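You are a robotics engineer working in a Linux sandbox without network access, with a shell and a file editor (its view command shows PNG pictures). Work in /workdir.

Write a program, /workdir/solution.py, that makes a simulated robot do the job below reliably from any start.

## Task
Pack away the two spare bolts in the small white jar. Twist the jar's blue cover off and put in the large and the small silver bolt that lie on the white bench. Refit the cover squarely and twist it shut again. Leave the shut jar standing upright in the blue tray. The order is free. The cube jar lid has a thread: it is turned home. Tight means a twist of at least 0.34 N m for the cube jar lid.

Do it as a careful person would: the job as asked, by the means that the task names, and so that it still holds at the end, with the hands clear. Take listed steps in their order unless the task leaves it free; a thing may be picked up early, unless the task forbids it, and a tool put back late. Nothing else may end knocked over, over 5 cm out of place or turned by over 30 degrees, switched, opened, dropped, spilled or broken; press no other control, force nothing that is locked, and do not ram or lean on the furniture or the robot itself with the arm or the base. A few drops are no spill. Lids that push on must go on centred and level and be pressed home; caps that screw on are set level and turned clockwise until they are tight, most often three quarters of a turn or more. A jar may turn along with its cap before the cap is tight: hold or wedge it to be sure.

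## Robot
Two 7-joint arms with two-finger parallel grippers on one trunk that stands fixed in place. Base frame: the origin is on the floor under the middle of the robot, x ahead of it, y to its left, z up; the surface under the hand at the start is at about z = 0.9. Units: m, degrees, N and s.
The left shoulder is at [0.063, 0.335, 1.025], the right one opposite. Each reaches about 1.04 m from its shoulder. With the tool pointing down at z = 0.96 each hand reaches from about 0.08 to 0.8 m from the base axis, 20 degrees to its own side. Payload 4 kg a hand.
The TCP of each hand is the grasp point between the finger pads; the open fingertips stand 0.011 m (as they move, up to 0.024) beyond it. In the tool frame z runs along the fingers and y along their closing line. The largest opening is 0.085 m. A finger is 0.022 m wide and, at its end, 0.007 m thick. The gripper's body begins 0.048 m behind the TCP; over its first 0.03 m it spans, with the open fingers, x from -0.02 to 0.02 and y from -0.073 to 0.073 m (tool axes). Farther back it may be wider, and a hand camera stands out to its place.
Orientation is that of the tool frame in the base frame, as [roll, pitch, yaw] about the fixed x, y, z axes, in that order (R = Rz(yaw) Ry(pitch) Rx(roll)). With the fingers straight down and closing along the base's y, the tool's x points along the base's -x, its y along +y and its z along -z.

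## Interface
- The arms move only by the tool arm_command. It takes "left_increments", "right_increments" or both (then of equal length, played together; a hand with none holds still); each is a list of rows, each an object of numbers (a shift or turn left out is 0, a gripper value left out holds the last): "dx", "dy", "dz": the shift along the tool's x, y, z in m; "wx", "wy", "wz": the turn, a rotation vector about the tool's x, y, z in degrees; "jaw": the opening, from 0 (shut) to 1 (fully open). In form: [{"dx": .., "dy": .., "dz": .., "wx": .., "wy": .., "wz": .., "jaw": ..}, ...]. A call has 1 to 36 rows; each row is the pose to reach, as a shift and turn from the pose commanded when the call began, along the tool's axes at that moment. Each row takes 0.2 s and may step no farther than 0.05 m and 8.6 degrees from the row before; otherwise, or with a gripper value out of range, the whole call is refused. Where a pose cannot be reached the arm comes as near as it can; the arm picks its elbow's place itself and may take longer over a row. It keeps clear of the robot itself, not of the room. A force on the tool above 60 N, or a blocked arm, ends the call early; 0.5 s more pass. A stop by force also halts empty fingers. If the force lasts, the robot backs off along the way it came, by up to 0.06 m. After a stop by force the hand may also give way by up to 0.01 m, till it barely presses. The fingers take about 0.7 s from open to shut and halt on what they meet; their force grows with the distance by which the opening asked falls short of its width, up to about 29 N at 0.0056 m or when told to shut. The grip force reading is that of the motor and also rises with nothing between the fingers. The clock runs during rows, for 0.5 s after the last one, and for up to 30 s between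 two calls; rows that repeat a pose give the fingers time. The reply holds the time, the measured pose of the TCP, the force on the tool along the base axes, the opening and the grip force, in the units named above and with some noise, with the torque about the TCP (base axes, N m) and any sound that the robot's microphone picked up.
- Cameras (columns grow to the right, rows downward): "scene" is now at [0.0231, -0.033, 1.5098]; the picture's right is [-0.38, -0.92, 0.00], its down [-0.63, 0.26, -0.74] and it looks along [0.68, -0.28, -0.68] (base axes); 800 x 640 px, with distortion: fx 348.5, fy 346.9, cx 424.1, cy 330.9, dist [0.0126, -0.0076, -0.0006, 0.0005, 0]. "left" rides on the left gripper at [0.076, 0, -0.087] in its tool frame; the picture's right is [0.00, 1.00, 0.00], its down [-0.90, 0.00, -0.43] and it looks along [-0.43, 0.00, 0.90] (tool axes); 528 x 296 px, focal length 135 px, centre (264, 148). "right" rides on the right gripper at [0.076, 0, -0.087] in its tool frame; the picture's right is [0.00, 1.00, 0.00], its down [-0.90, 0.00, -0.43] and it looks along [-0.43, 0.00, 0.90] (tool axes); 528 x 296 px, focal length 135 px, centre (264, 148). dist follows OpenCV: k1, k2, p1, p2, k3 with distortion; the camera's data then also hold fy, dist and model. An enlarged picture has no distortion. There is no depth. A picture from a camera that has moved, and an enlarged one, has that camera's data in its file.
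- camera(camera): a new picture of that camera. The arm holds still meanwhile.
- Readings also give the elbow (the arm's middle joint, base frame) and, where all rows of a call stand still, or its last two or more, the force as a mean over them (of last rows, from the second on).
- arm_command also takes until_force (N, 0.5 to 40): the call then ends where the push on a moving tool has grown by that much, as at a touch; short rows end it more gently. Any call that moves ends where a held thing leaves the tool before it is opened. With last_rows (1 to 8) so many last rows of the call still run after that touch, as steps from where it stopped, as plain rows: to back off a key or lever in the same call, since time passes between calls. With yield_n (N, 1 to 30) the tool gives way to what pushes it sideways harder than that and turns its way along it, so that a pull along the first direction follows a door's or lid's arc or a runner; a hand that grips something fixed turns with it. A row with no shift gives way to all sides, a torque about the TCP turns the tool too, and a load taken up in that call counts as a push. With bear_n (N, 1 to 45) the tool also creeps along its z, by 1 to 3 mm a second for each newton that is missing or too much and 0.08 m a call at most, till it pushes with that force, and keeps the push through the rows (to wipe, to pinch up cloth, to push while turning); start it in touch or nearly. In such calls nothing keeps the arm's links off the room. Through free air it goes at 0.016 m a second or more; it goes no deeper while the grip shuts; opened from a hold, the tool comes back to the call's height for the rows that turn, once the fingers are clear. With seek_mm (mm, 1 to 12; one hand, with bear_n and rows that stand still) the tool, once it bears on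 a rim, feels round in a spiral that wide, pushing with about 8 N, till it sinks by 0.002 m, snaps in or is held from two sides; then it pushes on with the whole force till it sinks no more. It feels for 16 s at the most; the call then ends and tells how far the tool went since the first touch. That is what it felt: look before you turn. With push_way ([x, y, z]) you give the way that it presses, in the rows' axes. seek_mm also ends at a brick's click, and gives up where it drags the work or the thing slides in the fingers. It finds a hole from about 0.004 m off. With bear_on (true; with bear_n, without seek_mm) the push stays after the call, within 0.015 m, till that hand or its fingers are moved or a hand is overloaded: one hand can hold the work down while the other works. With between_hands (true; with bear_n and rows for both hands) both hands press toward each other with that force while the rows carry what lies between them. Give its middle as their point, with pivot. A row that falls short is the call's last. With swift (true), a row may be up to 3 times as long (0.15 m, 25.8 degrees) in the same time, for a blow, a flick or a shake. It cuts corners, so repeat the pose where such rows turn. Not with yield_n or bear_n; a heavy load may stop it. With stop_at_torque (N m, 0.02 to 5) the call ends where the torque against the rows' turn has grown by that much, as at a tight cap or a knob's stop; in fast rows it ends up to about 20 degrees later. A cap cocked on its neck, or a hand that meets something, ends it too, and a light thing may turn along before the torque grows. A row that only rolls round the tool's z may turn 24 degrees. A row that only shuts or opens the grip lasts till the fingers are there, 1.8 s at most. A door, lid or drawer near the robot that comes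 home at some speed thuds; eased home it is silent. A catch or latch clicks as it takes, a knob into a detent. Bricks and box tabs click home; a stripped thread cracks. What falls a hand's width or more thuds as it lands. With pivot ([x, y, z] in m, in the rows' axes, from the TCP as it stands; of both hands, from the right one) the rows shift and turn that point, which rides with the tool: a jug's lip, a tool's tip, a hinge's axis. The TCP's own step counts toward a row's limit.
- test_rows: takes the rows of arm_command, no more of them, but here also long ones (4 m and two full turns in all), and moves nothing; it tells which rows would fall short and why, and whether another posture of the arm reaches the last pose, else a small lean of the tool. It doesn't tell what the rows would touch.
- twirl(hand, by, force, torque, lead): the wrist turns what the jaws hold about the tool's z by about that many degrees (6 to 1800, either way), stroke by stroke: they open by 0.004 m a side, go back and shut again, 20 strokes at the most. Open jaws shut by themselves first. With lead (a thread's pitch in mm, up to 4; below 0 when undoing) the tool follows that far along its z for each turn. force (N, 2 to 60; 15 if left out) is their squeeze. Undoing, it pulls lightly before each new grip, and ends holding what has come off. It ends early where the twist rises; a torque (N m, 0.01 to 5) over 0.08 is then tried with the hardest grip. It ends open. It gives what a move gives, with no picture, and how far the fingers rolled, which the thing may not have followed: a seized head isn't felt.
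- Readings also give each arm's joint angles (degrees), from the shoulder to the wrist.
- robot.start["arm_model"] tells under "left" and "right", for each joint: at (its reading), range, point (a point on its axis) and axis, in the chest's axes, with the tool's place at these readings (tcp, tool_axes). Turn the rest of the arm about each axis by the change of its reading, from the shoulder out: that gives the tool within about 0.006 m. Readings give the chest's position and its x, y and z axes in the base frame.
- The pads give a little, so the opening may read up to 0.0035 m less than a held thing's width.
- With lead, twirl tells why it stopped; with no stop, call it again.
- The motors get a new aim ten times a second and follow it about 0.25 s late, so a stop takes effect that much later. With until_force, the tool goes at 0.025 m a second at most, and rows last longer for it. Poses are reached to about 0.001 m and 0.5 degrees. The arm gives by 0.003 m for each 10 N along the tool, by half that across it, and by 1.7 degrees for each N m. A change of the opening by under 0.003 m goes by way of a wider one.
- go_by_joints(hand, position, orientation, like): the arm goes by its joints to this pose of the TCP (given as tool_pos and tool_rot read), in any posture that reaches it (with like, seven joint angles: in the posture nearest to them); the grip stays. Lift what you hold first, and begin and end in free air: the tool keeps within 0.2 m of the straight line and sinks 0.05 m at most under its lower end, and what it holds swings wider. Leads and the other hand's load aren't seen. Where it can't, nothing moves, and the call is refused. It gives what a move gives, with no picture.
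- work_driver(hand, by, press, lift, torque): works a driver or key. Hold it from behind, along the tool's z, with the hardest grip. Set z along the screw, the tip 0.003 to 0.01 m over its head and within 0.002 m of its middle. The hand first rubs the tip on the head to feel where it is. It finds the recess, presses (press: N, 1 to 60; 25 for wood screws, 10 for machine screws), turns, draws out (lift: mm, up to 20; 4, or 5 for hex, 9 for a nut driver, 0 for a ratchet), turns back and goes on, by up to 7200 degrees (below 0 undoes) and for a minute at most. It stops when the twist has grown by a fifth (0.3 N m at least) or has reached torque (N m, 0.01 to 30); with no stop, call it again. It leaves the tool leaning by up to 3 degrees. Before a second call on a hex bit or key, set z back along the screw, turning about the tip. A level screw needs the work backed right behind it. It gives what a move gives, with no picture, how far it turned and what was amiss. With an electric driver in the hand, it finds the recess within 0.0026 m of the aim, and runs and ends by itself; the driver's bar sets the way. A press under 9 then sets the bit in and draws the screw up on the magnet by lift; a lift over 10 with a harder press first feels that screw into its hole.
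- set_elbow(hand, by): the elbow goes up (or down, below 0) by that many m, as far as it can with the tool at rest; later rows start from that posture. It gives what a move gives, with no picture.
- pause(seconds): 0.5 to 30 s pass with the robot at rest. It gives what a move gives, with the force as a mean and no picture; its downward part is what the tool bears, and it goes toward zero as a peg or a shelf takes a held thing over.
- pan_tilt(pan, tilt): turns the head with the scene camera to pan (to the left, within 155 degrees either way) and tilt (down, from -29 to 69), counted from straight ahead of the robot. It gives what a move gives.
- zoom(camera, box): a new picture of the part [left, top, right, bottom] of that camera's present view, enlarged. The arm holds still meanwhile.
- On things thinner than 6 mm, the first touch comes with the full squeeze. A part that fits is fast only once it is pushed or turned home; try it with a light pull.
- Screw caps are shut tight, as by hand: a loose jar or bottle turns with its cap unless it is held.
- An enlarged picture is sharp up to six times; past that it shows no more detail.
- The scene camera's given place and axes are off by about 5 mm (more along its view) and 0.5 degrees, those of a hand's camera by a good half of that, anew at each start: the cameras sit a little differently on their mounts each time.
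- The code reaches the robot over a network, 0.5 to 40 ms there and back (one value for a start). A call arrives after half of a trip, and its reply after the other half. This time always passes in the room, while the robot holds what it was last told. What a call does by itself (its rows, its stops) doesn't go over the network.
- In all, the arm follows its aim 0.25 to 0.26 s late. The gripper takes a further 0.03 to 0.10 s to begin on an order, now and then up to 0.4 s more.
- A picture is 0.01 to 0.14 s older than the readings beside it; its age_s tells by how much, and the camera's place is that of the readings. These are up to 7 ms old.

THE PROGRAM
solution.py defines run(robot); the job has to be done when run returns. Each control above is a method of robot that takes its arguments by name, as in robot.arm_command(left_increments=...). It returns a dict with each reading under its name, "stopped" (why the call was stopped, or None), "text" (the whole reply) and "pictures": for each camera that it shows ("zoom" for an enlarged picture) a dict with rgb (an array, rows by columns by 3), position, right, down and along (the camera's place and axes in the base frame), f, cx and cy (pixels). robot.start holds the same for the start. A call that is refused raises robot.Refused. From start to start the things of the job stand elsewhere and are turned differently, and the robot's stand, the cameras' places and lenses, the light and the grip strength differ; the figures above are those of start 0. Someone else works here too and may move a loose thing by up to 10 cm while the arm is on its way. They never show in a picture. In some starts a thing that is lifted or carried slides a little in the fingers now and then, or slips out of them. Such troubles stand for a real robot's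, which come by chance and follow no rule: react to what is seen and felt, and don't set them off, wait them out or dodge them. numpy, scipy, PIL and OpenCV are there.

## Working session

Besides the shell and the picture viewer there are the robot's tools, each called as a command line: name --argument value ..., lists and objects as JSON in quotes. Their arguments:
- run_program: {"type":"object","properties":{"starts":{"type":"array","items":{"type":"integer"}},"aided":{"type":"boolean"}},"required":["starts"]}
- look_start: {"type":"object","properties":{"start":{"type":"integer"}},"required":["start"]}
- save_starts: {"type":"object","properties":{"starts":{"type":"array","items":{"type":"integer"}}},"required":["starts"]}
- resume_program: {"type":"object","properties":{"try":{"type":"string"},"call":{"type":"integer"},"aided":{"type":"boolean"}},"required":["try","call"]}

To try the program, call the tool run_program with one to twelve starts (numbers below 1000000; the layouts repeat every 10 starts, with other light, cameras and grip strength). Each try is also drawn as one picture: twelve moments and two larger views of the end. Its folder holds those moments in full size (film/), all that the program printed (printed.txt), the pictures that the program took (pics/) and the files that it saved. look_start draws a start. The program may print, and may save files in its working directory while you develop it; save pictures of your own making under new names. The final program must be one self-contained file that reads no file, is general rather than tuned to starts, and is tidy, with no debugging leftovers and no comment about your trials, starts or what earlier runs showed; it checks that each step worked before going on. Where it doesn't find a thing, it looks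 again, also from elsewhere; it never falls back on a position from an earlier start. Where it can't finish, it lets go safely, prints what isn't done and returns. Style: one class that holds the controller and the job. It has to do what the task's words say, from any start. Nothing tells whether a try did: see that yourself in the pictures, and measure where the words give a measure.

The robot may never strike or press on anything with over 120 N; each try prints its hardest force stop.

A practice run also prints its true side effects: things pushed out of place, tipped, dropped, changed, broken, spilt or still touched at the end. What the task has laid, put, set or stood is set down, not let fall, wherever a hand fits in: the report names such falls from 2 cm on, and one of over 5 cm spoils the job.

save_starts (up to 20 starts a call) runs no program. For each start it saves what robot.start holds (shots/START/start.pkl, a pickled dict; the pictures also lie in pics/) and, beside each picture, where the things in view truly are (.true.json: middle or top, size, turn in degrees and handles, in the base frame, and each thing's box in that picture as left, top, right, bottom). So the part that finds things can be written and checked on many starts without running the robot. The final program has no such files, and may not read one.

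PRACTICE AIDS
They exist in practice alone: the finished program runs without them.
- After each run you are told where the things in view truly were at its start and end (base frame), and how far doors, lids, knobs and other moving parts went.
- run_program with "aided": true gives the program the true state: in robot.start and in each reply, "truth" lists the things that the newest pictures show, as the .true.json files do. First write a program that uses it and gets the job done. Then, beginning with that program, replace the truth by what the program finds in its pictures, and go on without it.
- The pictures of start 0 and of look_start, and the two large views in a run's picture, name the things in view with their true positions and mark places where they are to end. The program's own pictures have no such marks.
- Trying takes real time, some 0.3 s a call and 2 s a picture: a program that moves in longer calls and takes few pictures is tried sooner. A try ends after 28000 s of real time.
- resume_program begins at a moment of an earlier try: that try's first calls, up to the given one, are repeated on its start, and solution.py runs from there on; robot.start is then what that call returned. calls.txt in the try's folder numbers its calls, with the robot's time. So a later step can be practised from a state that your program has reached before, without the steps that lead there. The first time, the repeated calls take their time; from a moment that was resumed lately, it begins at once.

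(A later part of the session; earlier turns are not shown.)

View /workdir/dev/both_026.png

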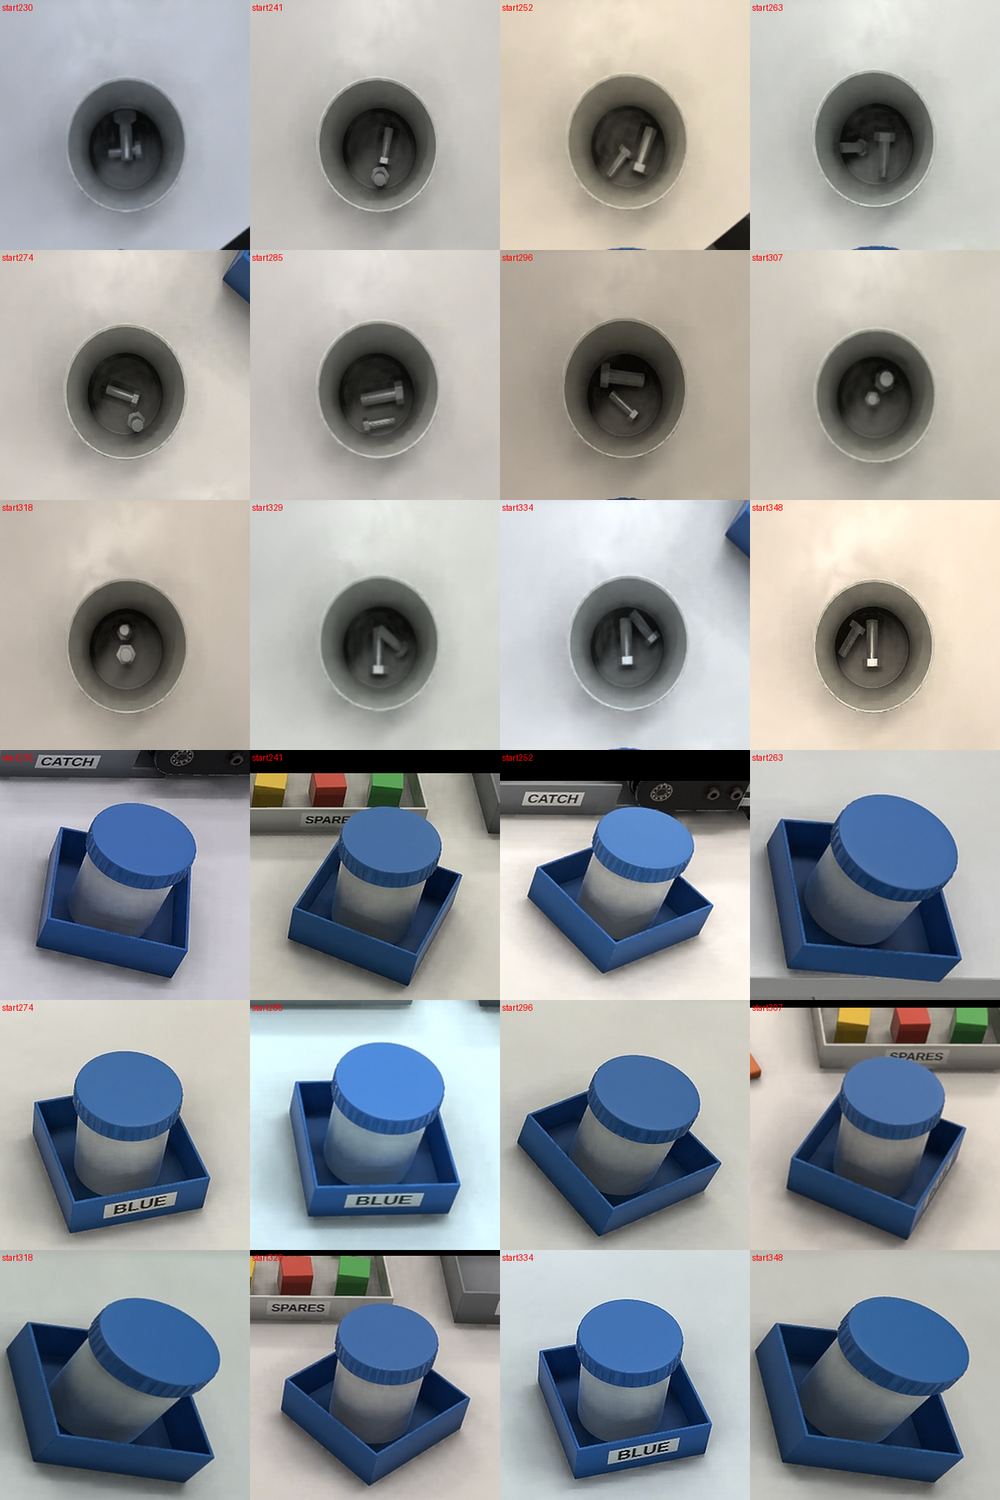

